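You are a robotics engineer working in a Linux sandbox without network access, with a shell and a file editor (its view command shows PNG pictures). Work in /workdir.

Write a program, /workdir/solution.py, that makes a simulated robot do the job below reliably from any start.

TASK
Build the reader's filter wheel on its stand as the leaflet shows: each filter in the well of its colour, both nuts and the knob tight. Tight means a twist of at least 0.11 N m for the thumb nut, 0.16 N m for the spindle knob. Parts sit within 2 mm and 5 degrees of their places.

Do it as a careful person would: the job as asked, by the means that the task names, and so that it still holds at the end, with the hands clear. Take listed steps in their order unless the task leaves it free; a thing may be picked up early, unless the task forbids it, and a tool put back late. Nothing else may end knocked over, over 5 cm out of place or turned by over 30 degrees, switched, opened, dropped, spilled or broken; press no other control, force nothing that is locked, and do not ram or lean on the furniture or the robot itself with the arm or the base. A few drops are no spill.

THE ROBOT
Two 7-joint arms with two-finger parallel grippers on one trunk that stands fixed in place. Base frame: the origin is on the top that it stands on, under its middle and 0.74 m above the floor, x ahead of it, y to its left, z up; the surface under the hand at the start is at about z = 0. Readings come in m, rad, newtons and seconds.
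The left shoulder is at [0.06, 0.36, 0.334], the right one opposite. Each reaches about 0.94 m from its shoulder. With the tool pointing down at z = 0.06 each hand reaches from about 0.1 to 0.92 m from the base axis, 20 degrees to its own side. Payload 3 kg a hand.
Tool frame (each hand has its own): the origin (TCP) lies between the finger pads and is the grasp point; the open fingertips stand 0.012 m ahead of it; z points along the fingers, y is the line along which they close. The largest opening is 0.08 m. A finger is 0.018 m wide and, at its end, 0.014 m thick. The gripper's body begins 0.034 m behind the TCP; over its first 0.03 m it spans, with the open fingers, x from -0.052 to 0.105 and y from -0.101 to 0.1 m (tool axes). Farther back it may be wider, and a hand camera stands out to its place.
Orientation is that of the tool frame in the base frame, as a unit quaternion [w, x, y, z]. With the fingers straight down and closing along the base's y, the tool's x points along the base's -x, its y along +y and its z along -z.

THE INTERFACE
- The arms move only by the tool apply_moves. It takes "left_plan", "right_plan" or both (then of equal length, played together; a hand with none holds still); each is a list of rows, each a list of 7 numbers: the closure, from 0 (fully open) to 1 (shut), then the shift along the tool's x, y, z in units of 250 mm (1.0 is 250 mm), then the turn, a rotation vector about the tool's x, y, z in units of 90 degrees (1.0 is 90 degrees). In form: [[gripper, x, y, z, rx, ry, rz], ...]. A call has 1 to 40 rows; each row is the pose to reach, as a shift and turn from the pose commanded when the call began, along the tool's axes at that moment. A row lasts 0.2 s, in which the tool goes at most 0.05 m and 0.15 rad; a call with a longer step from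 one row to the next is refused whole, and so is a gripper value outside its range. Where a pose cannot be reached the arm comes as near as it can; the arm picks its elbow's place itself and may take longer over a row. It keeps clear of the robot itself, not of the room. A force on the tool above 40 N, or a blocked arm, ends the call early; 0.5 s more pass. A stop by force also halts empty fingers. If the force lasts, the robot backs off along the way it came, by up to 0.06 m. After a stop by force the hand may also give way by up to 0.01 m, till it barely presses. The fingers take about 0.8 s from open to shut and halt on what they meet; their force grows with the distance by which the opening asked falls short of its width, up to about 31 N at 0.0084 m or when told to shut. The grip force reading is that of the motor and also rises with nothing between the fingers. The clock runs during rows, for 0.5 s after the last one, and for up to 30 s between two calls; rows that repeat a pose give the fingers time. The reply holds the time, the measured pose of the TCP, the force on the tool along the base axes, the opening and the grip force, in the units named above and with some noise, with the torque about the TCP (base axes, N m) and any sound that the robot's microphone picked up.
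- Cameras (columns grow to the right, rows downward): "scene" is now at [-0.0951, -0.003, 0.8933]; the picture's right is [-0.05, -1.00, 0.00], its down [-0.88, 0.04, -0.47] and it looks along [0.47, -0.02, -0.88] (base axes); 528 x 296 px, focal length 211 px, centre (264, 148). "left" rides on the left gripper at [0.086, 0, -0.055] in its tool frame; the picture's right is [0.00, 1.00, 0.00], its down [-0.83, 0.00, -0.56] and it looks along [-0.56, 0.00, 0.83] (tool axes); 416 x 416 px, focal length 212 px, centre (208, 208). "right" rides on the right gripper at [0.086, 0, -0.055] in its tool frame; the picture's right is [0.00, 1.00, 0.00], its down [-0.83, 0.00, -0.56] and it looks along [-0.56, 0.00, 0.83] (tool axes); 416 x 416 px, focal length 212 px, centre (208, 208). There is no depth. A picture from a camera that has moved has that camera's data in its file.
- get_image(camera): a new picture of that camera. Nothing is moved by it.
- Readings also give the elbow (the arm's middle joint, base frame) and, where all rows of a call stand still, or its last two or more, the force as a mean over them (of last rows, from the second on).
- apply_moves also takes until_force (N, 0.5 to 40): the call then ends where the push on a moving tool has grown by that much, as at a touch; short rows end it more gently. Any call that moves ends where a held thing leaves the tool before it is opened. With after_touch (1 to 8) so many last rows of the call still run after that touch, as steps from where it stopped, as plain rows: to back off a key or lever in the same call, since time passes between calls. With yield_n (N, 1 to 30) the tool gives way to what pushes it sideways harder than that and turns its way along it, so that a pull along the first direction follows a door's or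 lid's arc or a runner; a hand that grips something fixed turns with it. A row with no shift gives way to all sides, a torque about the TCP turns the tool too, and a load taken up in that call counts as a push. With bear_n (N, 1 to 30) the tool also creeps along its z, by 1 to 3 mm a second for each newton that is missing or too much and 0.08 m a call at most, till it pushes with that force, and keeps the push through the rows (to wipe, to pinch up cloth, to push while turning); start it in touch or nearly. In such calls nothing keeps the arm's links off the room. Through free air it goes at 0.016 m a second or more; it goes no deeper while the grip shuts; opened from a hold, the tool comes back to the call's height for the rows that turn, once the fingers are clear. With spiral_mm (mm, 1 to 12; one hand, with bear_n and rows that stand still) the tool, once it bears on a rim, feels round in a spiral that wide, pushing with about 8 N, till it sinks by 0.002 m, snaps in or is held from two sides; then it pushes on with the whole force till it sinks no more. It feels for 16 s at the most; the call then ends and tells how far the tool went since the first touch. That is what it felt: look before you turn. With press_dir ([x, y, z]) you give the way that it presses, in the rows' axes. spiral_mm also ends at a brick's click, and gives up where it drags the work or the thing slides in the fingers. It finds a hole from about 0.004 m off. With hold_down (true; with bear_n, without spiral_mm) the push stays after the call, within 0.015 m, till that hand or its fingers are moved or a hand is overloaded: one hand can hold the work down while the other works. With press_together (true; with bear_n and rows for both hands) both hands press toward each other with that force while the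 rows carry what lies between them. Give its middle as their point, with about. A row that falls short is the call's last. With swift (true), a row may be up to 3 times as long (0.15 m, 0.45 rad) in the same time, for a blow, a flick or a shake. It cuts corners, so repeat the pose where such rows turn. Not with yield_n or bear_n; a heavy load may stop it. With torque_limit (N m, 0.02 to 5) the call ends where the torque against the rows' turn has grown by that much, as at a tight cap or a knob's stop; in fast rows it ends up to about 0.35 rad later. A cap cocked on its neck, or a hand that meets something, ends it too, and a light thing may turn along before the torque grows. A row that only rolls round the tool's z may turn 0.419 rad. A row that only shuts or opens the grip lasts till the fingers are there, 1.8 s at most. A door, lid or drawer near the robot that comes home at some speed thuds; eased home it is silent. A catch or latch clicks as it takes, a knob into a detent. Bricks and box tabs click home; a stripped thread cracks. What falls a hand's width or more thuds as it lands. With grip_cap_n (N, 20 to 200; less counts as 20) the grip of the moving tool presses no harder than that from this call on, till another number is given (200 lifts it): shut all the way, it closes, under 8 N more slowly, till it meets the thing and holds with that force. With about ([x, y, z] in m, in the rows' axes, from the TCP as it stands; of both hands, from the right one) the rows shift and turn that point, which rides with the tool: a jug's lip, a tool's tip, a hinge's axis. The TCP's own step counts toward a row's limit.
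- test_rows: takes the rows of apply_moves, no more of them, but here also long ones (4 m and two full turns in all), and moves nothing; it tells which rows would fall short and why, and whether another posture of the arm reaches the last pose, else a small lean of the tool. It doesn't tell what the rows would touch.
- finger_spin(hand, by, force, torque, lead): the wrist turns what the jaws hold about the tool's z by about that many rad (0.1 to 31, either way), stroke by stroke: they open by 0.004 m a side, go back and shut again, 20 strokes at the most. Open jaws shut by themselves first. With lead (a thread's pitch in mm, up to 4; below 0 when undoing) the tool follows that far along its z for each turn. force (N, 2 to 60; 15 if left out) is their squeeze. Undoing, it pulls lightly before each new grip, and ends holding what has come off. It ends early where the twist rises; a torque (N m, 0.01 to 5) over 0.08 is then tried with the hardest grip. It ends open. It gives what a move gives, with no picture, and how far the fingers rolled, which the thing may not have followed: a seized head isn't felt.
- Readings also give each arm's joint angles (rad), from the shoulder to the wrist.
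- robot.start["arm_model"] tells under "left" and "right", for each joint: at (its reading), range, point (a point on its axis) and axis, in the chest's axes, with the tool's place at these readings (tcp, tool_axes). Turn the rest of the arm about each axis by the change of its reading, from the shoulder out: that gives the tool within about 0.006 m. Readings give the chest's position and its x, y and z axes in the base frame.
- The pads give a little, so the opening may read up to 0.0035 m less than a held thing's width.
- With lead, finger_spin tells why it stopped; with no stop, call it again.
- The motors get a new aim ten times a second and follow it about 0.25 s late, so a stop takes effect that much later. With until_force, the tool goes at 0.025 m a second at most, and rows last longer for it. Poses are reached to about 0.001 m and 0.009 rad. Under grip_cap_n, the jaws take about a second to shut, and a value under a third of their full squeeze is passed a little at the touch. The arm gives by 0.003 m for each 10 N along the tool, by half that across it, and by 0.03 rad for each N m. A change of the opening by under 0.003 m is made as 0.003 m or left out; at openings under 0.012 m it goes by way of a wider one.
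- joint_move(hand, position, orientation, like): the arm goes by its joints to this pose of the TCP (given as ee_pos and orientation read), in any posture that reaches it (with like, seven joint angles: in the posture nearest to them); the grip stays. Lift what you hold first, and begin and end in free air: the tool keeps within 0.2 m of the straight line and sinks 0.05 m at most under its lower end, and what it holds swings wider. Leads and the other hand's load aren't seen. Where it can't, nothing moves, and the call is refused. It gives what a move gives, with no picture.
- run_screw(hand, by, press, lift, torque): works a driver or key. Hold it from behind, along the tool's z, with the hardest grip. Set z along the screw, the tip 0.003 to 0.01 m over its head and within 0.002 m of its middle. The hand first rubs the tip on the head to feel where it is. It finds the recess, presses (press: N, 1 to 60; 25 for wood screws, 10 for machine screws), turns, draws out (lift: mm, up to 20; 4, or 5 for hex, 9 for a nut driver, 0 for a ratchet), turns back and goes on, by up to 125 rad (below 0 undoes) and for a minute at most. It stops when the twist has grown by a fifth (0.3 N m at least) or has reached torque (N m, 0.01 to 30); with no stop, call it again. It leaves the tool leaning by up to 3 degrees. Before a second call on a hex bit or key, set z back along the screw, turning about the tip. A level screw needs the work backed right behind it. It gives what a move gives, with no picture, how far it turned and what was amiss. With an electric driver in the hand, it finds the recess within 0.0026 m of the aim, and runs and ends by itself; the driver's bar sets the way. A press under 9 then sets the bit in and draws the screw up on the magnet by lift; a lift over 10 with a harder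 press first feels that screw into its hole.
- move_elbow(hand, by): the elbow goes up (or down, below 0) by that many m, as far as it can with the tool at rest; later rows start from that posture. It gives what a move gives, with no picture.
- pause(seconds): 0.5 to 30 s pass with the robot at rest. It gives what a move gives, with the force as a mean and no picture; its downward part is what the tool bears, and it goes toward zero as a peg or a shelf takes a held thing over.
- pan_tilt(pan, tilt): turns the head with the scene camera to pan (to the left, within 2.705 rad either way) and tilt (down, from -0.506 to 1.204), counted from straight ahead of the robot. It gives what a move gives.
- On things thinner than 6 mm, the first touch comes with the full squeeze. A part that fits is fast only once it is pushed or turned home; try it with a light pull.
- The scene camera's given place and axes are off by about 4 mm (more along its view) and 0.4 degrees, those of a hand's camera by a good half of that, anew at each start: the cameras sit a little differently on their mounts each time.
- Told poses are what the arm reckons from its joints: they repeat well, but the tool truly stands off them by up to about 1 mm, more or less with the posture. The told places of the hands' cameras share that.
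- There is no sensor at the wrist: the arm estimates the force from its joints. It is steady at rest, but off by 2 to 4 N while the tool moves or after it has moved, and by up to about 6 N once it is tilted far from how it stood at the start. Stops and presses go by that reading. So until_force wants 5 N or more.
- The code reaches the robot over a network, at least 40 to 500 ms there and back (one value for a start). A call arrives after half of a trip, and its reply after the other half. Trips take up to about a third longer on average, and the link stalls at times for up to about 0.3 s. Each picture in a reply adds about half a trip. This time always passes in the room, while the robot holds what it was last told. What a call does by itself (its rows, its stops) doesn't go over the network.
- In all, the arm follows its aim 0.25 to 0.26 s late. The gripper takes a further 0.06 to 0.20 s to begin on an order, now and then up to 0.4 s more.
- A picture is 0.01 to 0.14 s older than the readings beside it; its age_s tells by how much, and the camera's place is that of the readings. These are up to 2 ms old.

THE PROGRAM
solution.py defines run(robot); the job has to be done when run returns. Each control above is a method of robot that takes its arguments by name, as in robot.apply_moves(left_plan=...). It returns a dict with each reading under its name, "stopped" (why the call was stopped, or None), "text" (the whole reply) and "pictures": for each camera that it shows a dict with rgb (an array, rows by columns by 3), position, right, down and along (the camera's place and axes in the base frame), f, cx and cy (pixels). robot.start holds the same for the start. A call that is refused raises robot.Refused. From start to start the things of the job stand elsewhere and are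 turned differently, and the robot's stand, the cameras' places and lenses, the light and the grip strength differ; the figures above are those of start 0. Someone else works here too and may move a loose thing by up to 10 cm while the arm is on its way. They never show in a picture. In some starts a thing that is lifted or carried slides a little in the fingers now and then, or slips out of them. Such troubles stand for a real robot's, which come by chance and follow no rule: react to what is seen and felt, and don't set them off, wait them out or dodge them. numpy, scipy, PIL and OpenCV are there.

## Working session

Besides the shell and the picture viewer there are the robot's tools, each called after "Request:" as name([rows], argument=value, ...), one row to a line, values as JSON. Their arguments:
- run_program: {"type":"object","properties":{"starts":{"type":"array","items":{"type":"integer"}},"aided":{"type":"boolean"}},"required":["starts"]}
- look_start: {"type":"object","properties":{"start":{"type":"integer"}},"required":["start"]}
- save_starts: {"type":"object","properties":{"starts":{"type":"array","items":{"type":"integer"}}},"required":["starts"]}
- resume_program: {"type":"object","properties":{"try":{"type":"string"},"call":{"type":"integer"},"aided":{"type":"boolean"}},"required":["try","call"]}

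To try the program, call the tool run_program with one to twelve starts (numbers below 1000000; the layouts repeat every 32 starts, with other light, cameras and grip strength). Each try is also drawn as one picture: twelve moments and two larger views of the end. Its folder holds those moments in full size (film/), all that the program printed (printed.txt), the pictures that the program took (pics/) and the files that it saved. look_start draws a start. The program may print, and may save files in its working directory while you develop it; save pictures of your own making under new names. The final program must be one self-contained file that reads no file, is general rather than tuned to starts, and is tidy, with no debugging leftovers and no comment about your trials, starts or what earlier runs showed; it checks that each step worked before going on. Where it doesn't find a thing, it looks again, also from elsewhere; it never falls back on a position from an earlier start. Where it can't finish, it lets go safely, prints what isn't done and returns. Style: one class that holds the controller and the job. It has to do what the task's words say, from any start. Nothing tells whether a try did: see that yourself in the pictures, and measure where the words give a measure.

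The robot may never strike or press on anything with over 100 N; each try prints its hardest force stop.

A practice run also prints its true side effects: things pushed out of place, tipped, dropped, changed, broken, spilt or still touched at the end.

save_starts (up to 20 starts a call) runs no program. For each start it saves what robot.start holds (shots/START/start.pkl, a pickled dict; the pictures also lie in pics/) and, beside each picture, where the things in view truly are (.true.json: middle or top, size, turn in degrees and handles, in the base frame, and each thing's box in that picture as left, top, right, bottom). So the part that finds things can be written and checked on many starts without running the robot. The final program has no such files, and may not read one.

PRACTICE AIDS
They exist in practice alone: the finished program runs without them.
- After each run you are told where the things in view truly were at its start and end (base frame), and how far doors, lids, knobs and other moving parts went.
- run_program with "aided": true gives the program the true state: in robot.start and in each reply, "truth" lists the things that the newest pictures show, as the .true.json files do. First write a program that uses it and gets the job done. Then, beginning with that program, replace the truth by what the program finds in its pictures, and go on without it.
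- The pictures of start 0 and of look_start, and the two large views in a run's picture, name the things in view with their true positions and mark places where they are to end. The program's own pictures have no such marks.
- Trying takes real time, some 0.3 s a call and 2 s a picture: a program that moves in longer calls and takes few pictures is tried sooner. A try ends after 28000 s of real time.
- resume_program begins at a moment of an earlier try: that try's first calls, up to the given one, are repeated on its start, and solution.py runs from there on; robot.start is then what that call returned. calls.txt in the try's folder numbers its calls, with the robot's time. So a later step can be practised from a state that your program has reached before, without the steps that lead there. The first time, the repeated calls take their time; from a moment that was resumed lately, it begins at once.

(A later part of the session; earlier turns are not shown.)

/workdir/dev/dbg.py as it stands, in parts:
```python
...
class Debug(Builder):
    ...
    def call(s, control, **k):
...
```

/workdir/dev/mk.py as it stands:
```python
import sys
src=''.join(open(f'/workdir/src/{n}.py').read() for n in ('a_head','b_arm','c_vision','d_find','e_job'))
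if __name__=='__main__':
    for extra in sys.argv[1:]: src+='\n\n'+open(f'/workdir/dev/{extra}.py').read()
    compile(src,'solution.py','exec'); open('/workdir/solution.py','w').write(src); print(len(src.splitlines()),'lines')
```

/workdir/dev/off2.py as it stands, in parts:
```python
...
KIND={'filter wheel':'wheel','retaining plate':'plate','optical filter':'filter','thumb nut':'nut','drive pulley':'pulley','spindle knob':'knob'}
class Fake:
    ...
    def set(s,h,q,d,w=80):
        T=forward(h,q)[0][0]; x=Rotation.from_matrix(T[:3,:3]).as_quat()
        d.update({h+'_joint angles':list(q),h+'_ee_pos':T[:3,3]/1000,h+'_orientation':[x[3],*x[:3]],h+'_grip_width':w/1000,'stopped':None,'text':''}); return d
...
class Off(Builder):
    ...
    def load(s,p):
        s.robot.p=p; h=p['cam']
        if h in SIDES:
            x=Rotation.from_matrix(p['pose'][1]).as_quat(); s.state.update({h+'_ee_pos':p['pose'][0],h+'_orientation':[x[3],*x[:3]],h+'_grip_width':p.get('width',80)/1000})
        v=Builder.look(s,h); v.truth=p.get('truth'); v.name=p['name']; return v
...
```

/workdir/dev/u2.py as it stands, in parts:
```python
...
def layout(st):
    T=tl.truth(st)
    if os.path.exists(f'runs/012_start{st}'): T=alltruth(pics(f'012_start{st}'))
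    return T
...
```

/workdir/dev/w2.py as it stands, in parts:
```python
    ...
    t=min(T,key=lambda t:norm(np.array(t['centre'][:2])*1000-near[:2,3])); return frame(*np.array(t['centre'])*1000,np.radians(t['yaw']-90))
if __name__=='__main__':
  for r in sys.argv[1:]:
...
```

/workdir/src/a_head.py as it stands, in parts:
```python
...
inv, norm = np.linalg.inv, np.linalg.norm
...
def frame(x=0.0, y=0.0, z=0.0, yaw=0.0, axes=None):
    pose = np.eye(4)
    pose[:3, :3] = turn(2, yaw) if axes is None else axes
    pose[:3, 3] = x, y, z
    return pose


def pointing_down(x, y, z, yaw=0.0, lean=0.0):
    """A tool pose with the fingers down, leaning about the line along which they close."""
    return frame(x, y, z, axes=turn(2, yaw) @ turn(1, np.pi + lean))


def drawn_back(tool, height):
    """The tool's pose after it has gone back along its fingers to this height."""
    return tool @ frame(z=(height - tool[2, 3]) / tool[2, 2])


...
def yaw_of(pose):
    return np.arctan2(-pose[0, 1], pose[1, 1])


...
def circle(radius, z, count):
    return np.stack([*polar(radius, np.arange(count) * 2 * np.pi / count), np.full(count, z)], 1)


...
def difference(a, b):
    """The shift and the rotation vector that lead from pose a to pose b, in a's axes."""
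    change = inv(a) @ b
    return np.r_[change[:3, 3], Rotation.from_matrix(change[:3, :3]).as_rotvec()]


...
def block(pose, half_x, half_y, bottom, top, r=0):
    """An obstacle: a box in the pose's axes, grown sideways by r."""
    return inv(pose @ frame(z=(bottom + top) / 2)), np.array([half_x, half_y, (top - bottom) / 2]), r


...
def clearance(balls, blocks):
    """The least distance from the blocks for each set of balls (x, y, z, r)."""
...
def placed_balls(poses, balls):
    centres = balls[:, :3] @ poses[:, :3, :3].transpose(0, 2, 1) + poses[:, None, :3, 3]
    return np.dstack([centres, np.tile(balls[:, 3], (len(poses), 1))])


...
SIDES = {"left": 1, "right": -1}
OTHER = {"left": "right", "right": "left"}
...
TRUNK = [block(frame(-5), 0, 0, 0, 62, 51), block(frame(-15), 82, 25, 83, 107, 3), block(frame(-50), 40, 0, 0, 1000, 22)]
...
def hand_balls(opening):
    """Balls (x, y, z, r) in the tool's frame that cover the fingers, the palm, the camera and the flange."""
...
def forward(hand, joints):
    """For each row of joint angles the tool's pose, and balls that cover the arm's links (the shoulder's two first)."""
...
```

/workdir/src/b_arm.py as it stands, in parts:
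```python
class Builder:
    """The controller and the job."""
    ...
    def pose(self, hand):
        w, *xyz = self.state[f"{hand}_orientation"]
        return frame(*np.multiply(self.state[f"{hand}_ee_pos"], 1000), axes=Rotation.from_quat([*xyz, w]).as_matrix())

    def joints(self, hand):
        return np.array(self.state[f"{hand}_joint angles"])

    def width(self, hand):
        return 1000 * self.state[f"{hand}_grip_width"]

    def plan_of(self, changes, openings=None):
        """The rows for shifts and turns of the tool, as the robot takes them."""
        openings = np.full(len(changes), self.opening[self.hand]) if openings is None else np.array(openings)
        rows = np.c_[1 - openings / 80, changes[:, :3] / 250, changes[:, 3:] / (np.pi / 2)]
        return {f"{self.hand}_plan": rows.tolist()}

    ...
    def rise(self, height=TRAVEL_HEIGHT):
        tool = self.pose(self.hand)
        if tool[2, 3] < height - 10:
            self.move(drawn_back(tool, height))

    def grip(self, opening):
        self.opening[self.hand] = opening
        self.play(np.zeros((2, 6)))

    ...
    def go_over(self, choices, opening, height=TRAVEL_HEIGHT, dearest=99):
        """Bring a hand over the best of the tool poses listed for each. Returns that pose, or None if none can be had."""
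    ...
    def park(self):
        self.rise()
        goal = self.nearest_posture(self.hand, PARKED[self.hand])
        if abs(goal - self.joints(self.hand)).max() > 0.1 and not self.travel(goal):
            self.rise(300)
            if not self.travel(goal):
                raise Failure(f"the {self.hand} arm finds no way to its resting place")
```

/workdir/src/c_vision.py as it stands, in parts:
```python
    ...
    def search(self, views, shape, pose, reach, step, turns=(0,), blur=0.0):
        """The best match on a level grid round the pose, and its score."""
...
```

View /workdir/runs/017_start6/film.png

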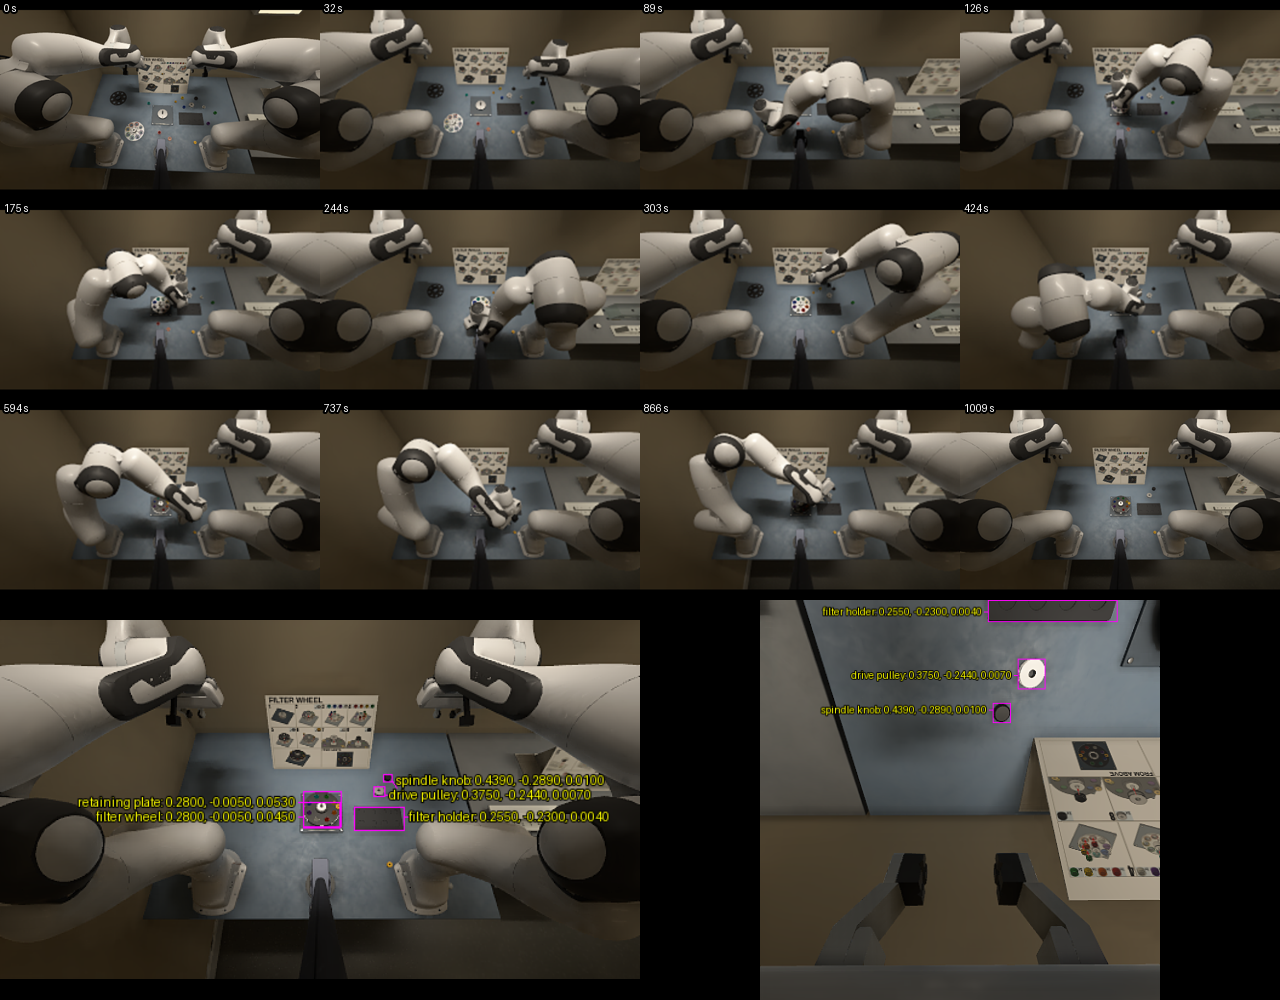

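```bash
cd /workdir && cat > dev/x1.py <<'EOF'
exec(open('dev/off2.py').read())
import re
rows=[]
seen=set()
for f in sorted(glob.glob('runs/01[5-9]_*/printed.txt')):
    for l in open(f):
        m=re.search(r'test \[(.*?)\] yaw (\S+) \[(.*?)\] \[(.*?)\] (\w+) hand would fall short: row ([\d, ]+) \(row (\d): (.*?); short by (\S+) m',l)
        if not m: continue
        p,q,qo=[np.array(m[i].split(),float) for i in (1,3,4)]; h=m[5]
        key=(h,*np.round(p/4),round(float(m[2]),1))
        if key in seen: continue
        seen.add(key)
        T=forward(h,q)[0][0]; T[:3,3]=p
        rows.append((f.split('/')[1],h,T,q,qo,int(m[7]),float(m[9])*1000,m[8]))
pickle.dump(rows,open('dev/tests.pkl','wb'))
for r,h,T,q,qo,k,d,why in rows:
    G=drawn_back(T,18.5); P=[T@frame(z=(inv(T)@G)[2,3]*i/5) for i in range(6)]
    B=placed_balls(np.array(P),hand_balls(34))
    out=[]
    for blocks in (TRUNK[:3],TRUNK[3:]):
        c=clearance(B,blocks); out.append(c[[k-1,k]].round())
    j=np.array([clearance(B[k][i:i+1][None],TRUNK)[0] for i in range(B.shape[1])]).argmin()
    print(r[:11],h[0],G[:2,3].round(),f'yaw {yaw_of(T):.2f} lean {np.arcsin(T[2,0]):.2f} row {k} short {d:.0f}','mast',out[0],'base',out[1],hand_balls(34)[j].round(),why[19:30])
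EOF
python3 dev/x1.py
```

```text
016_start0 l [ 202. -337.] yaw -2.09 lean -0.35 row 4 short 22 mast [216. 215.] base [39. 29.] [-15. -97. -40.   6.] the robot's
017_start5 l [ 107. -231.] yaw -2.36 lean -0.34 row 5 short 16 mast [95. 91.] base [49. 39.] [-40.   7. -56.  13.] the robot's
017_start5 l [ 108. -233.] yaw -2.62 lean -0.35 row 5 short 18 mast [96. 97.] base [42. 32.] [-15.  88. -40.   6.] the robot's
017_start5 l [ 108. -231.] yaw -2.36 lean -0.34 row 5 short 18 mast [95. 91.] base [49. 39.] [-40.   7. -56.  13.] the robot's
017_start5 l [ 108. -233.] yaw -2.62 lean -0.35 row 5 short 18 mast [95. 97.] base [42. 32.] [-15.  88. -40.   6.] the robot's
017_start5 l [ 110. -232.] yaw 0.53 lean 0.50 row 4 short 25 mast [95. 92.] base [40. 31.] [ 90.  -7. -66.  16.] the robot's
017_start5 l [ 104. -231.] yaw -1.57 lean -0.35 row 5 short 13 mast [77. 89.] base [40. 28.] [ -5. -27.   8.   4.] the robot's
017_start5 l [ 103. -231.] yaw -1.31 lean -0.35 row 5 short 18 mast [75. 82.] base [28. 20.] [-15. -97. -40.   6.] the robot's
017_start5 l [ 113. -231.] yaw 0.53 lean 0.65 row 5 short 15 mast [91. 92.] base [48. 35.] [ 90.  -7. -66.  16.] the robot's
017_start5 l [ 106. -234.] yaw -2.36 lean -0.20 row 2 short 11 mast [108. 106.] base [50. 46.] [-40.   7. -56.  13.] the robot's
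017_start5 l [ 211. -270.] yaw 1.57 lean 0.00 row 1 short 11 mast [233. 228.] base [28. 28.] [ 15.  97. -40.   6.] the robot's
017_start5 l [ 210. -270.] yaw 1.30 lean -0.00 row 4 short 7 mast [202. 202.] base [44. 41.] [ 90.   7. -66.  16.] the robot's
017_start5 l [ 211. -270.] yaw 1.04 lean 0.00 row 2 short 18 mast [190. 187.] base [26. 26.] [ 90.   7. -66.  16.] the robot's
017_start5 l [ 210. -269.] yaw 2.62 lean -0.01 row 1 short 11 mast [235. 230.] base [25. 25.] [-15.  97. -40.   6.] the robot's
017_start5 l [ 211. -271.] yaw 1.31 lean 0.01 row 5 short 25 mast [204. 205.] base [42. 38.] [ 15.  97. -40.   6.] the robot's
017_start6 l [ 220. -354.] yaw -2.10 lean -0.35 row 4 short 12 mast [241. 239.] base [41. 30.] [-15. -97. -40.   6.] the robot's
017_start6 l [ 220. -354.] yaw -2.09 lean -0.19 row 2 short 25 mast [256. 257.] base [38. 34.] [-15. -97. -40.   6.] the robot's
017_start6 l [ 223. -353.] yaw -2.10 lean -0.50 row 5 short 6 mast [226. 230.] base [42. 29.] [-15. -97. -40.   6.] the robot's
017_start6 l [  79. -234.] yaw -2.36 lean -0.50 row 5 short 15 mast [75. 75.] base [39. 24.] [-5. 21.  8.  4.] the robot's
017_start6 l [  77. -236.] yaw -2.36 lean -0.35 row 3 short 6 mast [97. 92.] base [54. 45.] [-5. 27.  8.  4.] the robot's
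017_start6 l [  79. -235.] yaw -2.36 lean -0.50 row 5 short 14 mast [76. 76.] base [39. 24.] [-5. 21.  8.  4.] the robot's
017_start6 l [  77. -236.] yaw -2.36 lean -0.35 row 3 short 7 mast [96. 91.] base [54. 45.] [-5. 27.  8.  4.] the robot's
017_start6 l [  75. -235.] yaw -1.83 lean -0.36 row 4 short 13 mast [76. 83.] base [50. 32.] [-40.  -7. -56.  13.] the robot's
017_start6 l [  77. -233.] yaw -2.08 lean -0.50 row 5 short 9 mast [72. 76.] base [45. 29.] [ -5. -21.   8.   4.] the robot's
017_start6 l [  76. -234.] yaw -2.09 lean -0.50 row 5 short 10 mast [72. 75.] base [44. 29.] [ -5. -21.   8.   4.] the robot's
017_start6 l [  77. -236.] yaw 0.52 lean 0.35 row 2 short 19 mast [95. 93.] base [28. 25.] [ 90.  -7. -66.  16.] the robot's
017_start6 r [  80. -229.] yaw 1.06 lean 0.80 row 5 short 7 mast [61. 67.] base [58. 32.] [ 5. 21.  8.  4.] the robot's
017_start6 l [  83. -229.] yaw 0.78 lean 0.79 row 5 short 7 mast [61. 73.] base [55. 30.] [  5. -21.   8.   4.] the robot's
017_start6 l [  76. -233.] yaw 1.04 lean 0.50 row 4 short 27 mast [86. 87.] base [29. 18.] [ 90.  -7. -66.  16.] the robot's
017_start6 l [  77. -246.] yaw -2.35 lean -0.50 row 4 short 20 mast [90. 85.] base [43. 28.] [-5. 27.  8.  4.] the robot's
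017_start6 l [  76. -247.] yaw -2.36 lean -0.50 row 4 short 19 mast [91. 86.] base [43. 27.] [-5. 27.  8.  4.] the robot's
017_start6 l [  74. -244.] yaw -2.10 lean -0.50 row 4 short 11 mast [83. 82.] base [51. 35.] [ -5. -21.   8.   4.] the robot's
017_start6 l [  79. -245.] yaw 0.79 lean 0.65 row 4 short 20 mast [76. 85.] base [40. 26.] [ 90.  -7. -66.  16.] the robot's
017_start6 l [  77. -247.] yaw 0.51 lean 0.50 row 3 short 12 mast [97. 97.] base [28. 21.] [ 90.  -7. -66.  16.] the robot's
017_start6 l [  73. -247.] yaw -2.10 lean -0.35 row 2 short 7 mast [ 97. 101.] base [53. 45.] [-40.   7. -56.  13.] the robot's
017_start6 l [  77. -248.] yaw -2.61 lean -0.50 row 3 short 12 mast [97. 97.] base [48. 34.] [-15.  88. -40.   6.] the robot's
017_start6 l [  82. -244.] yaw 0.52 lean 0.80 row 5 short 35 mast [88. 93.] base [33. 15.] [  5. -27.   8.   4.] the robot's
017_start6 l [  75. -246.] yaw -2.09 lean -0.50 row 4 short 11 mast [83. 82.] base [50. 34.] [ -5. -21.   8.   4.] the robot's
017_start6 l [  74. -246.] yaw -2.10 lean -0.35 row 2 short 7 mast [ 98. 102.] base [53. 45.] [-40.   7. -56.  13.] the robot's
017_start6 l [  79. -245.] yaw 0.52 lean 0.65 row 4 short 19 mast [91. 91.] base [37. 26.] [  5. -27.   8.   4.] the robot's
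017_start6 l [  73. -245.] yaw -1.83 lean -0.50 row 5 short 27 mast [89. 92.] base [30. 11.] [ -5. -21.   8.   4.] the robot's
017_start6 r [  78. -239.] yaw 1.05 lean 0.80 row 5 short 25 mast [69. 77.] base [49. 23.] [ 5. 21.  8.  4.] the robot's
017_start6 l [  84. -244.] yaw 0.52 lean 0.79 row 5 short 35 mast [89. 93.] base [34. 16.] [  5. -27.   8.   4.] the robot's
017_start6 l [  75. -245.] yaw -1.84 lean -0.50 row 5 short 27 mast [89. 93.] base [31. 12.] [ -5. -21.   8.   4.] the robot's
017_start6 r [  79. -241.] yaw 1.05 lean 0.80 row 5 short 24 mast [70. 78.] base [48. 21.] [ 5. 21.  8.  4.] the robot's
017_start6 l [  82. -244.] yaw 0.52 lean 0.80 row 5 short 33 mast [89. 93.] base [33. 15.] [  5. -27.   8.   4.] the robot's
017_start6 l [  75. -247.] yaw -2.36 lean -0.35 row 2 short 9 mast [107. 107.] base [50. 43.] [-40.   7. -56.  13.] the robot's
017_start6 l [  74. -243.] yaw -1.84 lean -0.50 row 5 short 28 mast [87. 90.] base [32. 13.] [ -5. -21.   8.   4.] the robot's
017_start6 l [  75. -245.] yaw 0.79 lean 0.50 row 4 short 26 mast [93. 95.] base [18.  9.] [ 90.  -7. -66.  16.] the robot's
017_start6 l [  76. -244.] yaw -2.09 lean -0.49 row 4 short 8 mast [84. 83.] base [52. 35.] [ -5. -21.   8.   4.] the robot's
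017_start6 l [  75. -245.] yaw -1.84 lean -0.51 row 5 short 28 mast [88. 91.] base [31. 12.] [ -5. -21.   8.   4.] the robot's
017_start6 l [  78. -246.] yaw 0.52 lean 0.50 row 3 short 12 mast [97. 97.] base [27. 20.] [ 90.  -7. -66.  16.] the robot's
017_start6 r [  80. -241.] yaw 0.78 lean 0.80 row 4 short 9 mast [62. 72.] base [67. 43.] [  5. -27.   8.   4.] the robot's
017_start6 l [  78. -247.] yaw 0.53 lean 0.50 row 3 short 9 mast [97. 97.] base [27. 20.] [ 90.  -7. -66.  16.] the robot's
017_start6 l [  79. -247.] yaw 0.52 lean 0.65 row 4 short 20 mast [91. 92.] base [37. 25.] [  5. -27.   8.   4.] the robot's
017_start6 l [  76. -246.] yaw -1.83 lean -0.51 row 5 short 26 mast [89. 92.] base [30. 10.] [ -5. -21.   8.   4.] the robot's
017_start6 r [  82. -241.] yaw 0.78 lean 0.80 row 4 short 9 mast [62. 72.] base [68. 43.] [  5. -27.   8.   4.] the robot's
017_start6 l [  78. -245.] yaw 0.78 lean 0.65 row 4 short 20 mast [76. 84.] base [40. 26.] [ 90.  -7. -66.  16.] the robot's
017_start6 l [  73. -247.] yaw -2.10 lean -0.35 row 2 short 7 mast [ 97. 102.] base [52. 45.] [-40.   7. -56.  13.] the robot's
017_start6 l [  81. -243.] yaw 0.79 lean 0.80 row 5 short 29 mast [73. 83.] base [42. 21.] [  5. -27.   8.   4.] the robot's
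017_start6 l [  72. -248.] yaw -1.56 lean -0.36 row 3 short 19 mast [72. 80.] base [48. 39.] [-40.  -7. -56.  13.] the robot's
017_start6 l [  75. -246.] yaw -1.83 lean -0.50 row 5 short 27 mast [89. 93.] base [30. 11.] [ -5. -21.   8.   4.] the robot's
017_start6 r [  80. -240.] yaw 1.05 lean 0.80 row 5 short 24 mast [70. 78.] base [48. 21.] [ 5. 21.  8.  4.] the robot's
017_start6 l [  75. -249.] yaw -2.36 lean -0.36 row 2 short 9 mast [106. 107.] base [51. 43.] [-40.   7. -56.  13.] the robot's
017_start6 l [  84. -245.] yaw 0.54 lean 0.80 row 5 short 33 mast [88. 93.] base [33. 15.] [  5. -27.   8.   4.] the robot's
```

```bash
cd /workdir && cat > dev/x2.py <<'EOF'
exec(open('dev/off2.py').read())
rows=pickle.load(open('dev/tests.pkl','rb'))
HB=hand_balls(34)
groups={'fing':slice(0,24),'palm':slice(24,88),'cam':slice(88,96),'flange':slice(96,100)}
seen=set()
for r,h,T,q,qo,k,d,why in rows:
    G=drawn_back(T,18.5); L=T@frame(z=(inv(T)@G)[2,3]*k/5-d)
    key=(h,*np.round(L[:3,3]/5),round(yaw_of(T),1))
    if key in seen: continue
    seen.add(key)
    B=placed_balls(L[None],HB)[0]; ax=np.array([60,-360])
    D=norm(B[:,:2]-ax,axis=1)-B[:,3]
    print(h[0],(L[:3,3]-[60,-360,0]).round(),f'yaw {yaw_of(T):5.2f} lean {np.arcsin(T[2,0]):5.2f}',*[f'{g} {D[s].min():.0f}@{B[s][D[s].argmin(),2]:.0f}' for g,s in groups.items()],sep='\t')
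EOF
python3 dev/x2.py; cat > dev/x3.py <<'EOF'
exec(open('dev/u2.py').read().split("if __name__")[0])
for st in range(16):
    T=layout(st); P=[(KIND[t['name']],np.array(t['centre'][:2])*1000) for t in T if t['name'] in KIND]
    d=lambda p:min(norm(p-(60,360)),norm(p-(60,-360)))
    print(st,len(P),*[f'{k}{p.round()}:{d(p):.0f}' for k,p in sorted(P,key=lambda a:d(a[1])) if d(p)<200],'| mast',*[f'{k}{p.round()}' for k,p in P if norm(p)<130])
EOF
python3 dev/x3.py
```

```text
l	[149.  37.  61.]	yaw -2.09 lean -0.35	fing 126@56	palm 101@104	cam 123@128	flange 112@192
l	[ 51. 133.  34.]	yaw -2.36 lean -0.34	fing 122@28	palm 123@76	cam 109@100	flange 139@165
l	[ 54. 130.  35.]	yaw -2.62 lean -0.35	fing 116@30	palm 105@78	cam 109@102	flange 134@167
l	[ 71. 140.  63.]	yaw  0.53 lean  0.50	fing 133@58	palm 132@105	cam 99@164	flange 152@188
l	[ 44. 134.  31.]	yaw -1.57 lean -0.35	fing 124@25	palm 127@74	cam 108@97	flange 136@162
l	[ 42. 135.  35.]	yaw -1.31 lean -0.35	fing 118@30	palm 113@78	cam 109@102	flange 120@166
l	[ 61. 134.  30.]	yaw  0.53 lean  0.65	fing 121@27	palm 126@71	cam 101@137	flange 158@148
l	[ 57. 137.  96.]	yaw -2.36 lean -0.20	fing 130@89	palm 125@139	cam 107@159	flange 128@233
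l	[151.  90. 118.]	yaw  1.57 lean  0.00	fing 137@149	palm 87@158	cam 127@185	flange 125@318
l	[150.  90.  48.]	yaw  1.30 lean -0.00	fing 143@70	palm 107@133	cam 103@114	flange 126@248
l	[151.  90. 103.]	yaw  1.04 lean  0.00	fing 152@125	palm 127@188	cam 85@170	flange 126@303
l	[150.  91. 119.]	yaw  2.62 lean -0.01	fing 136@141	palm 84@159	cam 140@175	flange 126@319
l	[151.  89.  43.]	yaw  1.31 lean  0.01	fing 142@65	palm 105@128	cam 105@110	flange 126@243
l	[166.  17.  52.]	yaw -2.10 lean -0.35	fing 136@75	palm 99@95	cam 139@118	flange 115@183
l	[169.  21. 110.]	yaw -2.09 lean -0.19	fing 137@133	palm 97@153	cam 137@172	flange 100@244
l	[164.  10.  24.]	yaw -2.10 lean -0.50	fing 134@19	palm 99@65	cam 140@92	flange 125@149
l	[ 24. 131.  32.]	yaw -2.36 lean -0.50	fing 108@27	palm 109@74	cam 109@100	flange 145@155
l	[ 30. 137.  69.]	yaw -2.36 lean -0.35	fing 117@63	palm 112@112	cam 108@135	flange 136@200
l	[ 30. 138.  70.]	yaw -2.36 lean -0.35	fing 117@64	palm 112@113	cam 109@136	flange 136@201
l	[ 18. 137.  53.]	yaw -1.83 lean -0.36	fing 126@47	palm 131@96	cam 107@119	flange 140@184
l	[ 19. 131.  26.]	yaw -2.08 lean -0.50	fing 113@22	palm 123@68	cam 109@95	flange 149@149
l	[ 44. 139. 103.]	yaw  0.52 lean  0.35	fing 119@97	palm 100@146	cam 87@196	flange 110@234
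r	[ 23. 135.  23.]	yaw  1.06 lean  0.80	fing 117@21	palm 141@62	cam 104@134	flange 185@130
l	[ 27. 134.  23.]	yaw  0.78 lean  0.79	fing 112@21	palm 126@62	cam 104@134	flange 168@130
l	[ 29. 148.  65.]	yaw  1.04 lean  0.50	fing 132@60	palm 143@107	cam 89@166	flange 164@190
l	[ 32. 130.  58.]	yaw -2.35 lean -0.50	fing 110@54	palm 114@101	cam 110@127	flange 147@181
l	[ 23. 131.  50.]	yaw -2.10 lean -0.50	fing 114@46	palm 124@93	cam 110@119	flange 150@173
l	[ 39. 136.  57.]	yaw  0.79 lean  0.65	fing 118@53	palm 130@98	cam 95@164	flange 162@174
l	[ 43. 128.  74.]	yaw  0.51 lean  0.50	fing 108@69	palm 101@116	cam 83@175	flange 122@199
l	[ 27. 137.  92.]	yaw -2.10 lean -0.35	fing 122@86	palm 125@135	cam 107@158	flange 138@223
l	[ 43. 128.  74.]	yaw -2.61 lean -0.50	fing 108@69	palm 102@116	cam 111@142	flange 144@196
l	[ 43. 128.  43.]	yaw  0.52 lean  0.80	fing 108@41	palm 114@81	cam 103@153	flange 158@148
l	[ 28. 137.  92.]	yaw -2.10 lean -0.35	fing 122@86	palm 125@134	cam 107@158	flange 138@223
l	[ 44. 129.  56.]	yaw  0.52 lean  0.65	fing 108@52	palm 109@97	cam 92@163	flange 141@173
l	[ 16. 127.  42.]	yaw -1.83 lean -0.50	fing 115@38	palm 127@85	cam 106@111	flange 148@165
r	[ 27. 137.  36.]	yaw  1.05 lean  0.80	fing 120@34	palm 144@74	cam 106@146	flange 188@142
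l	[ 18. 128.  42.]	yaw -1.84 lean -0.50	fing 116@38	palm 128@85	cam 107@111	flange 148@165
r	[ 28. 134.  35.]	yaw  1.05 lean  0.80	fing 118@33	palm 142@74	cam 104@146	flange 186@142
l	[ 43. 127.  41.]	yaw  0.52 lean  0.80	fing 107@39	palm 113@79	cam 102@152	flange 157@147
l	[ 35. 133.  94.]	yaw -2.36 lean -0.35	fing 115@88	palm 112@136	cam 105@160	flange 133@225
l	[ 17. 130.  43.]	yaw -1.84 lean -0.50	fing 117@39	palm 130@85	cam 109@111	flange 151@166
l	[ 33. 132.  64.]	yaw  0.79 lean  0.50	fing 113@59	palm 118@105	cam 77@165	flange 138@188
l	[ 18. 128.  43.]	yaw -1.84 lean -0.51	fing 117@38	palm 129@85	cam 108@111	flange 150@165
r	[ 41. 139.  47.]	yaw  0.78 lean  0.80	fing 122@45	palm 140@85	cam 112@158	flange 182@153
l	[ 43. 127.  71.]	yaw  0.53 lean  0.50	fing 107@66	palm 102@113	cam 82@172	flange 122@196
l	[ 19. 126.  41.]	yaw -1.83 lean -0.51	fing 115@37	palm 127@84	cam 106@110	flange 148@164
r	[ 43. 139.  47.]	yaw  0.78 lean  0.80	fing 122@45	palm 141@86	cam 113@158	flange 183@154
l	[ 35. 132.  39.]	yaw  0.79 lean  0.80	fing 113@37	palm 131@77	cam 104@149	flange 174@145
l	[ 11. 135.  81.]	yaw -1.56 lean -0.36	fing 124@75	palm 130@124	cam 105@147	flange 138@212
l	[ 35. 132.  94.]	yaw -2.36 lean -0.36	fing 114@89	palm 112@138	cam 105@161	flange 134@225
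0 14 filter[ 199. -339.]:141 filter[ 198. -247.]:178 | mast
1 14 filter[ 225. -367.]:165 filter[ 213. -293.]:167 | mast
2 14 nut[ 167. -257.]:149 filter[ 132. -208.]:168 wheel[154. 204.]:182 | mast
3 14 pulley[ 214. -335.]:156 wheel[137. 195.]:182 | mast
4 14 knob[ 188. -408.]:137 pulley[ 180. -274.]:148 | mast
5 14 filter[ 105. -234.]:134 | mast filter[  16. -122.] nut[84. 23.]
6 14 nut[  74. -239.]:122 filter[ 219. -358.]:159 wheel[143. 202.]:178 | mast filter[ 94. -60.]
7 14 nut[ 127. -229.]:147 wheel[228. 272.]:190 | mast
8 14 nut[ 106. -201.]:166 wheel[227. 296.]:179 filter[ 245. -346.]:186 | mast
9 14 filter[ 135. -254.]:130 nut[ 209. -311.]:157 wheel[225. 262.]:192 | mast
10 6 | mast
11 14 filter[ 131. -189.]:185 | mast
12 13 filter[ 134. -233.]:147 | mast
13 14 | mast
14 14 nut[ 215. -335.]:157 wheel[157. 205.]:183 | mast pulley[ 80. -50.]
15 9 pulley[ 127. -196.]:177 | mast
```

```bash
cd /workdir && cat > dev/p12.py <<'EOF'
import pickle,re
def run(robot):
    s=Builder(robot); s.room=[block(frame(560),200,260,0,300)]
    for s.hand in SIDES: s.rise(370)
    for s.hand in SIDES: s.park()
    rng=np.random.default_rng(int(abs(robot.start['left_ee_pos'][0])*1e6)); out=[]
    jobs=[('left',(60,-360),(0.0,2.0),230,80),('right',(60,360),(-2.0,0.0),230,80),('right',(0,0),(-1.6,0.3),220,30),('left',(0,0),(-0.3,1.6),220,30)]
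    for hand,c,az,r0,r1 in jobs:
        base=c[1]!=0
        for yaw in np.arange(8)*np.pi/4:
            if s.hand!=hand: s.park(); s.hand=hand
            at=(260,c[1]*.5) if base else (240,0)
            if s.go_over({hand:[pointing_down(*at,220,yaw)]},80,220) is None: print('no',hand,yaw); continue
            for op in ((0,34,80) if base else (34,)):
                s.grip(op); here=s.pose(hand)
                for i in range(22 if base else 25):
                    a=rng.uniform(*az); z=rng.choice([18.5,18.5,rng.uniform(10,140)]); y=yaw+rng.uniform(-.4,.4)
                    # lean so that the fingers point at the body
                    sg=np.sign(np.cos(y-a)); lean=sg*rng.choice([0,rng.uniform(0,1.0 if sg>0 else .55),rng.uniform(.4,1.0 if sg>0 else .55)])
                    P=[pointing_down(c[0]+r*np.cos(a),c[1]+r*np.sin(a),z,y,lean) for r in (r0,r1)]
                    t=s.call('test_rows',**s.plan_of(np.array([difference(here,p) for p in P])))['text']
                    out.append(dict(hand=hand,c=c,op=op,w=s.width(hand),P=P,text=t,q=s.joints(hand),qo=s.joints(OTHER[hand])))
            pickle.dump(out,open('probe.pkl','wb'))
    for o in out[::60]: print(o['text'][:500])
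EOF
python3 dev/mk.py p12
```

```text
1120 lines
```

Request:
run_program(starts=[0,6])

```text
start 0: the program ran to its end; ended at 297 s after 1149 calls; force stops 0; side effects: none; picture: runs/018_start0/film.png
truly, at the start (base frame, m): filter wheel middle [0.262, 0.15, 0.017], turned 157.0 degrees; optical filter middle [0.191, -0.1, 0.007], turned 121.0 degrees; optical filter middle [0.423, -0.268, 0.007], turned -132.0 degrees; optical filter middle [0.198, -0.247, 0.007], turned 71.0 degrees; optical filter middle [0.453, -0.189, 0.007], turned 47.0 degrees; optical filter middle [0.244, -0.454, 0.007], turned -144.0 degrees; optical filter middle [0.429, -0.36, 0.007], turned 171.0 degrees; optical filter middle [0.199, -0.339, 0.007], turned 50.0 degrees; optical filter middle [0.461, -0.093, 0.007], turned -24.0 degrees; retaining plate middle [0.535, 0.355, 0.008], turned 68.0 degrees; drive pulley middle [0.548, -0.372, 0.007], turned -92.0 degrees; thumb nut middle [0.424, 0.087, 0.007], turned -12.0 degrees; thumb nut middle [0.469, -0.003, 0.007], turned -77.0 degrees; spindle knob middle [0.414, -0.476, 0.01], turned -120.0 degrees; filter holder middle [0.305, -0.28, 0.004], turned -90.0 degrees; leaflet middle [0.617, -0.042, 0.133], turned -88.0 degrees
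truly, at the end (base frame, m): filter wheel middle [0.262, 0.15, 0.017], turned 157.0 degrees; optical filter middle [0.191, -0.1, 0.007], turned 121.0 degrees; optical filter middle [0.423, -0.268, 0.007], turned -132.0 degrees; optical filter middle [0.198, -0.247, 0.007], turned 71.0 degrees; optical filter middle [0.453, -0.189, 0.007], turned 47.0 degrees; optical filter middle [0.429, -0.36, 0.007], turned 171.0 degrees; optical filter middle [0.199, -0.339, 0.007], turned 50.0 degrees; optical filter middle [0.461, -0.093, 0.007], turned -24.0 degrees; retaining plate middle [0.535, 0.355, 0.008], turned 68.0 degrees; drive pulley middle [0.548, -0.372, 0.007], turned -92.0 degrees; thumb nut middle [0.424, 0.087, 0.007], turned -12.0 degrees; thumb nut middle [0.469, -0.003, 0.007], turned -77.0 degrees; spindle knob middle [0.414, -0.476, 0.01], turned -120.0 degrees; filter holder middle [0.305, -0.28, 0.004], turned -90.0 degrees; leaflet middle [0.617, -0.042, 0.133], turned -88.0 degrees
 by 0.045 m and 0.0 rad; no clear posture reaches the last pose from here)
left hand would fall short: row 2 (row 2: the arm would meet the robot's body; short by 0.086 m and 0.0 rad; no clear posture reaches the last pose from here)
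left hand would fall short: row 2 (row 2: the arm would meet the other arm; short by 0.063 m and 0.0 rad; no clear posture reaches the last pose from here)
left hand would fall short: row 2 (row 2: the arm would meet the robot's body; short by 0.116 m and 0.0 rad; no clear posture reaches the last pose from here)
right hand would fall short: row 1, 2 (row 1: the arm would meet the robot's body; short by 0.067 m and 0.052 rad; no clear posture reaches the last pose from here)
right hand would fall short: row 2 (row 2: the arm would meet the robot's body; short by 0.115 m and 0.0 rad; no clear posture reaches the last pose from here)
right hand would fall short: row 2 (row 2: the arm would meet the robot's body; short by 0.077 m and 0.0 rad; no clear posture reaches the last pose from here)
right hand would fall short: row 2 (row 2: the arm would meet the robot's body; short by 0.125 m and 0.0 rad; no clear posture reaches the last pose from here)
right hand would fall short: row 2 (row 2: the arm would meet the robot's body; short by 0.09 m and 0.0 rad; no clear posture reaches the last pose from here)
right hand would fall short: row 2 (row 2: the arm would meet the robot's body; short by 0.045 m and 0.0 rad; no clear posture reaches the last pose from here)
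right hand would fall short: row 2 (row 2: the arm would meet the robot's body; short by 0.104 m and 0.0 rad; no clear posture reaches the last pose from here)
right hand would fall short: row 2 (row 2: the arm would meet the robot's body; short by 0.058 m and 0.0 rad; no clear posture reaches the last pose from here)
right hand would fall short: row 1, 2 (row 1: joint 4 at its end (1 is at the shoulder); short by 0.175 m and 0.244 rad; no clear posture reaches the last pose from here)
left hand would fall short: row 2 (row 2: the arm would meet the robot's body; short by 0.046 m and 0.0 rad; no clear posture reaches the last pose from here)
left hand would fall short: row 1, 2 (row 1: joint 2, 4 at its end (1 is at the shoulder); short by 0.165 m and 0.017 rad; no clear posture reaches the last pose from here)
left hand would fall short: row 1, 2 (row 1: the arm would meet the robot's body; short by 0.025 m and 0.035 rad; no clear posture reaches the last pose from here)

start 6: the program ran to its end; ended at 274 s after 1149 calls; force stops 0; side effects: none; picture: runs/018_start6/film.png
truly, at the start (base frame, m): filter wheel middle [0.143, 0.202, 0.017], turned 56.0 degrees; optical filter middle [0.357, -0.343, 0.007], turned -46.0 degrees; optical filter middle [0.219, -0.358, 0.007], turned -29.0 degrees; optical filter middle [0.353, -0.181, 0.007], turned -168.0 degrees; optical filter middle [0.379, 0.113, 0.007], turned -143.0 degrees; optical filter middle [0.441, -0.173, 0.007], turned 58.0 degrees; optical filter middle [0.094, -0.06, 0.007], turned 128.0 degrees; retaining plate middle [0.426, 0.383, 0.008], turned -6.0 degrees; drive pulley middle [0.375, -0.244, 0.007], turned -173.0 degrees; thumb nut middle [0.401, -0.113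, 0.007], turned -150.0 degrees; spindle knob middle [0.439, -0.289, 0.01], turned -179.0 degrees; leaflet middle [0.584, -0.005, 0.133], turned -90.0 degrees; filter holder middle [0.255, -0.23, 0.004], turned -90.0 degrees
truly, at the end (base frame, m): filter wheel middle [0.143, 0.202, 0.017], turned 56.0 degrees; optical filter middle [0.357, -0.343, 0.007], turned -46.0 degrees; optical filter middle [0.219, -0.358, 0.007], turned -29.0 degrees; optical filter middle [0.353, -0.181, 0.007], turned -168.0 degrees; optical filter middle [0.379, 0.113, 0.007], turned -143.0 degrees; optical filter middle [0.309, -0.429, 0.007], turned 5.0 degrees; optical filter middle [0.441, -0.173, 0.007], turned 58.0 degrees; optical filter middle [0.094, -0.06, 0.007], turned 128.0 degrees; retaining plate middle [0.426, 0.383, 0.008], turned -6.0 degrees; drive pulley middle [0.375, -0.244, 0.007], turned -173.0 degrees; thumb nut middle [0.401, -0.113, 0.007], turned -150.0 degrees; spindle knob middle [0.439, -0.289, 0.01], turned -179.0 degrees; filter holder middle [0.255, -0.23, 0.004], turned -90.0 degrees; leaflet middle [0.584, -0.005, 0.133], turned -90.0 degrees
 body; short by 0.134 m and 0.0 rad; no clear posture reaches the last pose from here)
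left hand would fall short: row 2 (row 2: the arm would meet the robot's body; short by 0.127 m and 0.0 rad; no clear posture reaches the last pose from here)
left hand would fall short: row 2 (row 2: the arm would meet the robot's body; short by 0.094 m and 0.0 rad; no clear posture reaches the last pose from here)
left hand would fall short: row 2 (row 2: the arm would meet the robot's body; short by 0.088 m and 0.0 rad; no clear posture reaches the last pose from here)
right hand would fall short: row 1, 2 (row 1: the arm would meet the robot's body; short by 0.071 m and 0.0 rad; no clear posture reaches the last pose from here)
right hand would fall short: row 2 (row 2: the arm would meet the robot's body; short by 0.128 m and 0.0 rad; no clear posture reaches the last pose from here)
right hand would fall short: row 2 (row 2: the arm would meet the robot's body; short by 0.053 m and 0.0 rad; no clear posture reaches the last pose from here)
right hand would fall short: row 2 (row 2: the arm would meet the robot's body; short by 0.116 m and 0.0 rad; no clear posture reaches the last pose from here)
right hand would fall short: row 1, 2 (row 1: the arm would meet the robot's body; short by 0.048 m and 0.122 rad; no clear posture reaches the last pose from here)
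right hand would fall short: row 2 (row 2: the arm would meet the robot's body; short by 0.108 m and 0.0 rad; no clear posture reaches the last pose from here)
right hand would fall short: row 1, 2 (row 1: joint 4 at its end (1 is at the shoulder); short by 0.209 m and 0.314 rad; no clear posture reaches the last pose from here)
right hand would fall short: row 2 (row 2: the arm would meet the robot's body; short by 0.059 m and 0.0 rad; no clear posture reaches the last pose from here)
right hand would fall short: row 2 (row 2: the arm would meet the robot's body; short by 0.049 m and 0.0 rad; no clear posture reaches the last pose from here)
left hand would fall short: row 2 (row 2: the arm would meet the robot's body; short by 0.102 m and 0.0 rad; no clear posture reaches the last pose from here)
left hand would fall short: row 2 (row 2: the arm would meet the robot's body; short by 0.042 m and 0.0 rad; no clear posture reaches the last pose from here)
left hand would fall short: row 2 (row 2: the arm would meet the robot's body; short by 0.089 m and 0.0 rad; no clear posture reaches the last pose from here)
```

```bash
cd /workdir && cat > dev/x4.py <<'EOF'
exec(open('dev/off2.py').read())
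import re, collections
D=[]; C=collections.Counter()
for r in ('018_start0','018_start6'):
    for o in pickle.load(open(f'runs/{r}/probe.pkl','rb')):
        m=re.search(r'row ([\d, ]+) \(row (\d): (.*?); short by (\S+) m and (\S+) rad',o['text'])
        if not m: C['ok']+=1; continue
        C[o['c'],m[2],m[3]]+=1
        if m[2]!='2' or 'meet' not in m[3] or float(m[5])>.01: continue
        a,b=o['P']; L=b.copy(); L[:3,3]+=(a-b)[:3,3]/norm((a-b)[:3,3])*float(m[4])*1000
        D.append(dict(o,L=L,why=m[3]))
if __name__=='__main__':
    for k,v in C.most_common(14): print(k,v)
    import matplotlib; matplotlib.use('Agg'); import matplotlib.pyplot as plt
    f,ax=plt.subplots(2,3,figsize=(16,10))
    for row,c in enumerate([(60,-360),(60,360)]):
        for col,op in enumerate((0,34,80)):
            E=[d for d in D if d['c']==c and d['op']==op and d['L'][2,3]==18.5]
            P=np.array([d['L'][:2,3]-c for d in E]); lean=[np.arcsin(d['L'][2,0]) for d in E]
            im=ax[row,col].scatter(*P.T,c=lean,cmap='jet',vmin=-.55,vmax=1); ax[row,col].set_title(f'{c} op {op}'); ax[row,col].axis('equal'); ax[row,col].grid()
    plt.colorbar(im); plt.tight_layout(); plt.savefig('v/probe.png',dpi=80)
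EOF
python3 dev/x4.py
```

```text
((0, 0), '2', "the arm would meet the robot's body") 426
((60, -360), '2', "the arm would meet the robot's body") 423
((60, 360), '2', "the arm would meet the robot's body") 410
((0, 0), '1', 'joint 4 at its end (1 is at the shoulder)') 236
((60, 360), '1', "the arm would meet the robot's body") 150
((60, -360), '1', "the arm would meet the robot's body") 117
((0, 0), '1', "the arm would meet the robot's body") 104
((60, -360), '2', 'the arm would meet the other arm') 84
((60, 360), '2', 'the arm would meet the other arm') 68
((60, 360), '1', 'the arm is stretched') 27
((60, -360), '1', 'the arm is stretched') 26
((0, 0), '1', 'joint 2, 4 at its end (1 is at the shoulder)') 15
((60, -360), '1', 'the arm would meet the other arm') 10
((0, 0), '1', 'joint 4, 7 at its end (1 is at the shoulder)') 10Traceback (most recent call last):
  File "/workdir/dev/x4.py", line 14, in <module>
    import matplotlib; matplotlib.use('Agg'); import matplotlib.pyplot as plt
    ^^^^^^^^^^^^^^^^^
ModuleNotFoundError: No module named 'matplotlib'
```

```bash
cd /workdir && python3 - <<'EOF'
src=open('dev/x4.py').read().split("    import matplotlib")[0]
src+='''    ims=[]
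    for row,c in enumerate([(60,-360),(60,360)]):
        line=[]
        for col,op in enumerate((0,34,80)):
            im=np.full((500,500,3),255,np.uint8); f=lambda p:(int(160+p[0]*1.4),int(330-p[1]*1.4*(1 if c[1]<0 else -1)))
            for r in (100,120,140,160,200): cv2.circle(im,f((0,0)),int(r*1.4),(200,200,200),1)
            for d in D:
                if d['c']==c and d['op']==op and d['L'][2,3]==18.5:
                    l=np.arcsin(d['L'][2,0]); col=cv2.applyColorMap(np.uint8([[(l+.55)/1.55*255]]),cv2.COLORMAP_JET)[0,0]
                    cv2.circle(im,f(d['L'][:2,3]-c),3,col.tolist(),-1)
            cv2.putText(im,f'{c} op {op}',(10,20),0,.6,(0,0,0)); line.append(im)
        ims.append(np.hstack(line))
    cv2.imwrite('v/probe.png',np.vstack(ims))
'''
open('dev/x4.py','w').write(src)
EOF
python3 dev/x4.py >/dev/null
```

```text
(no output)
```

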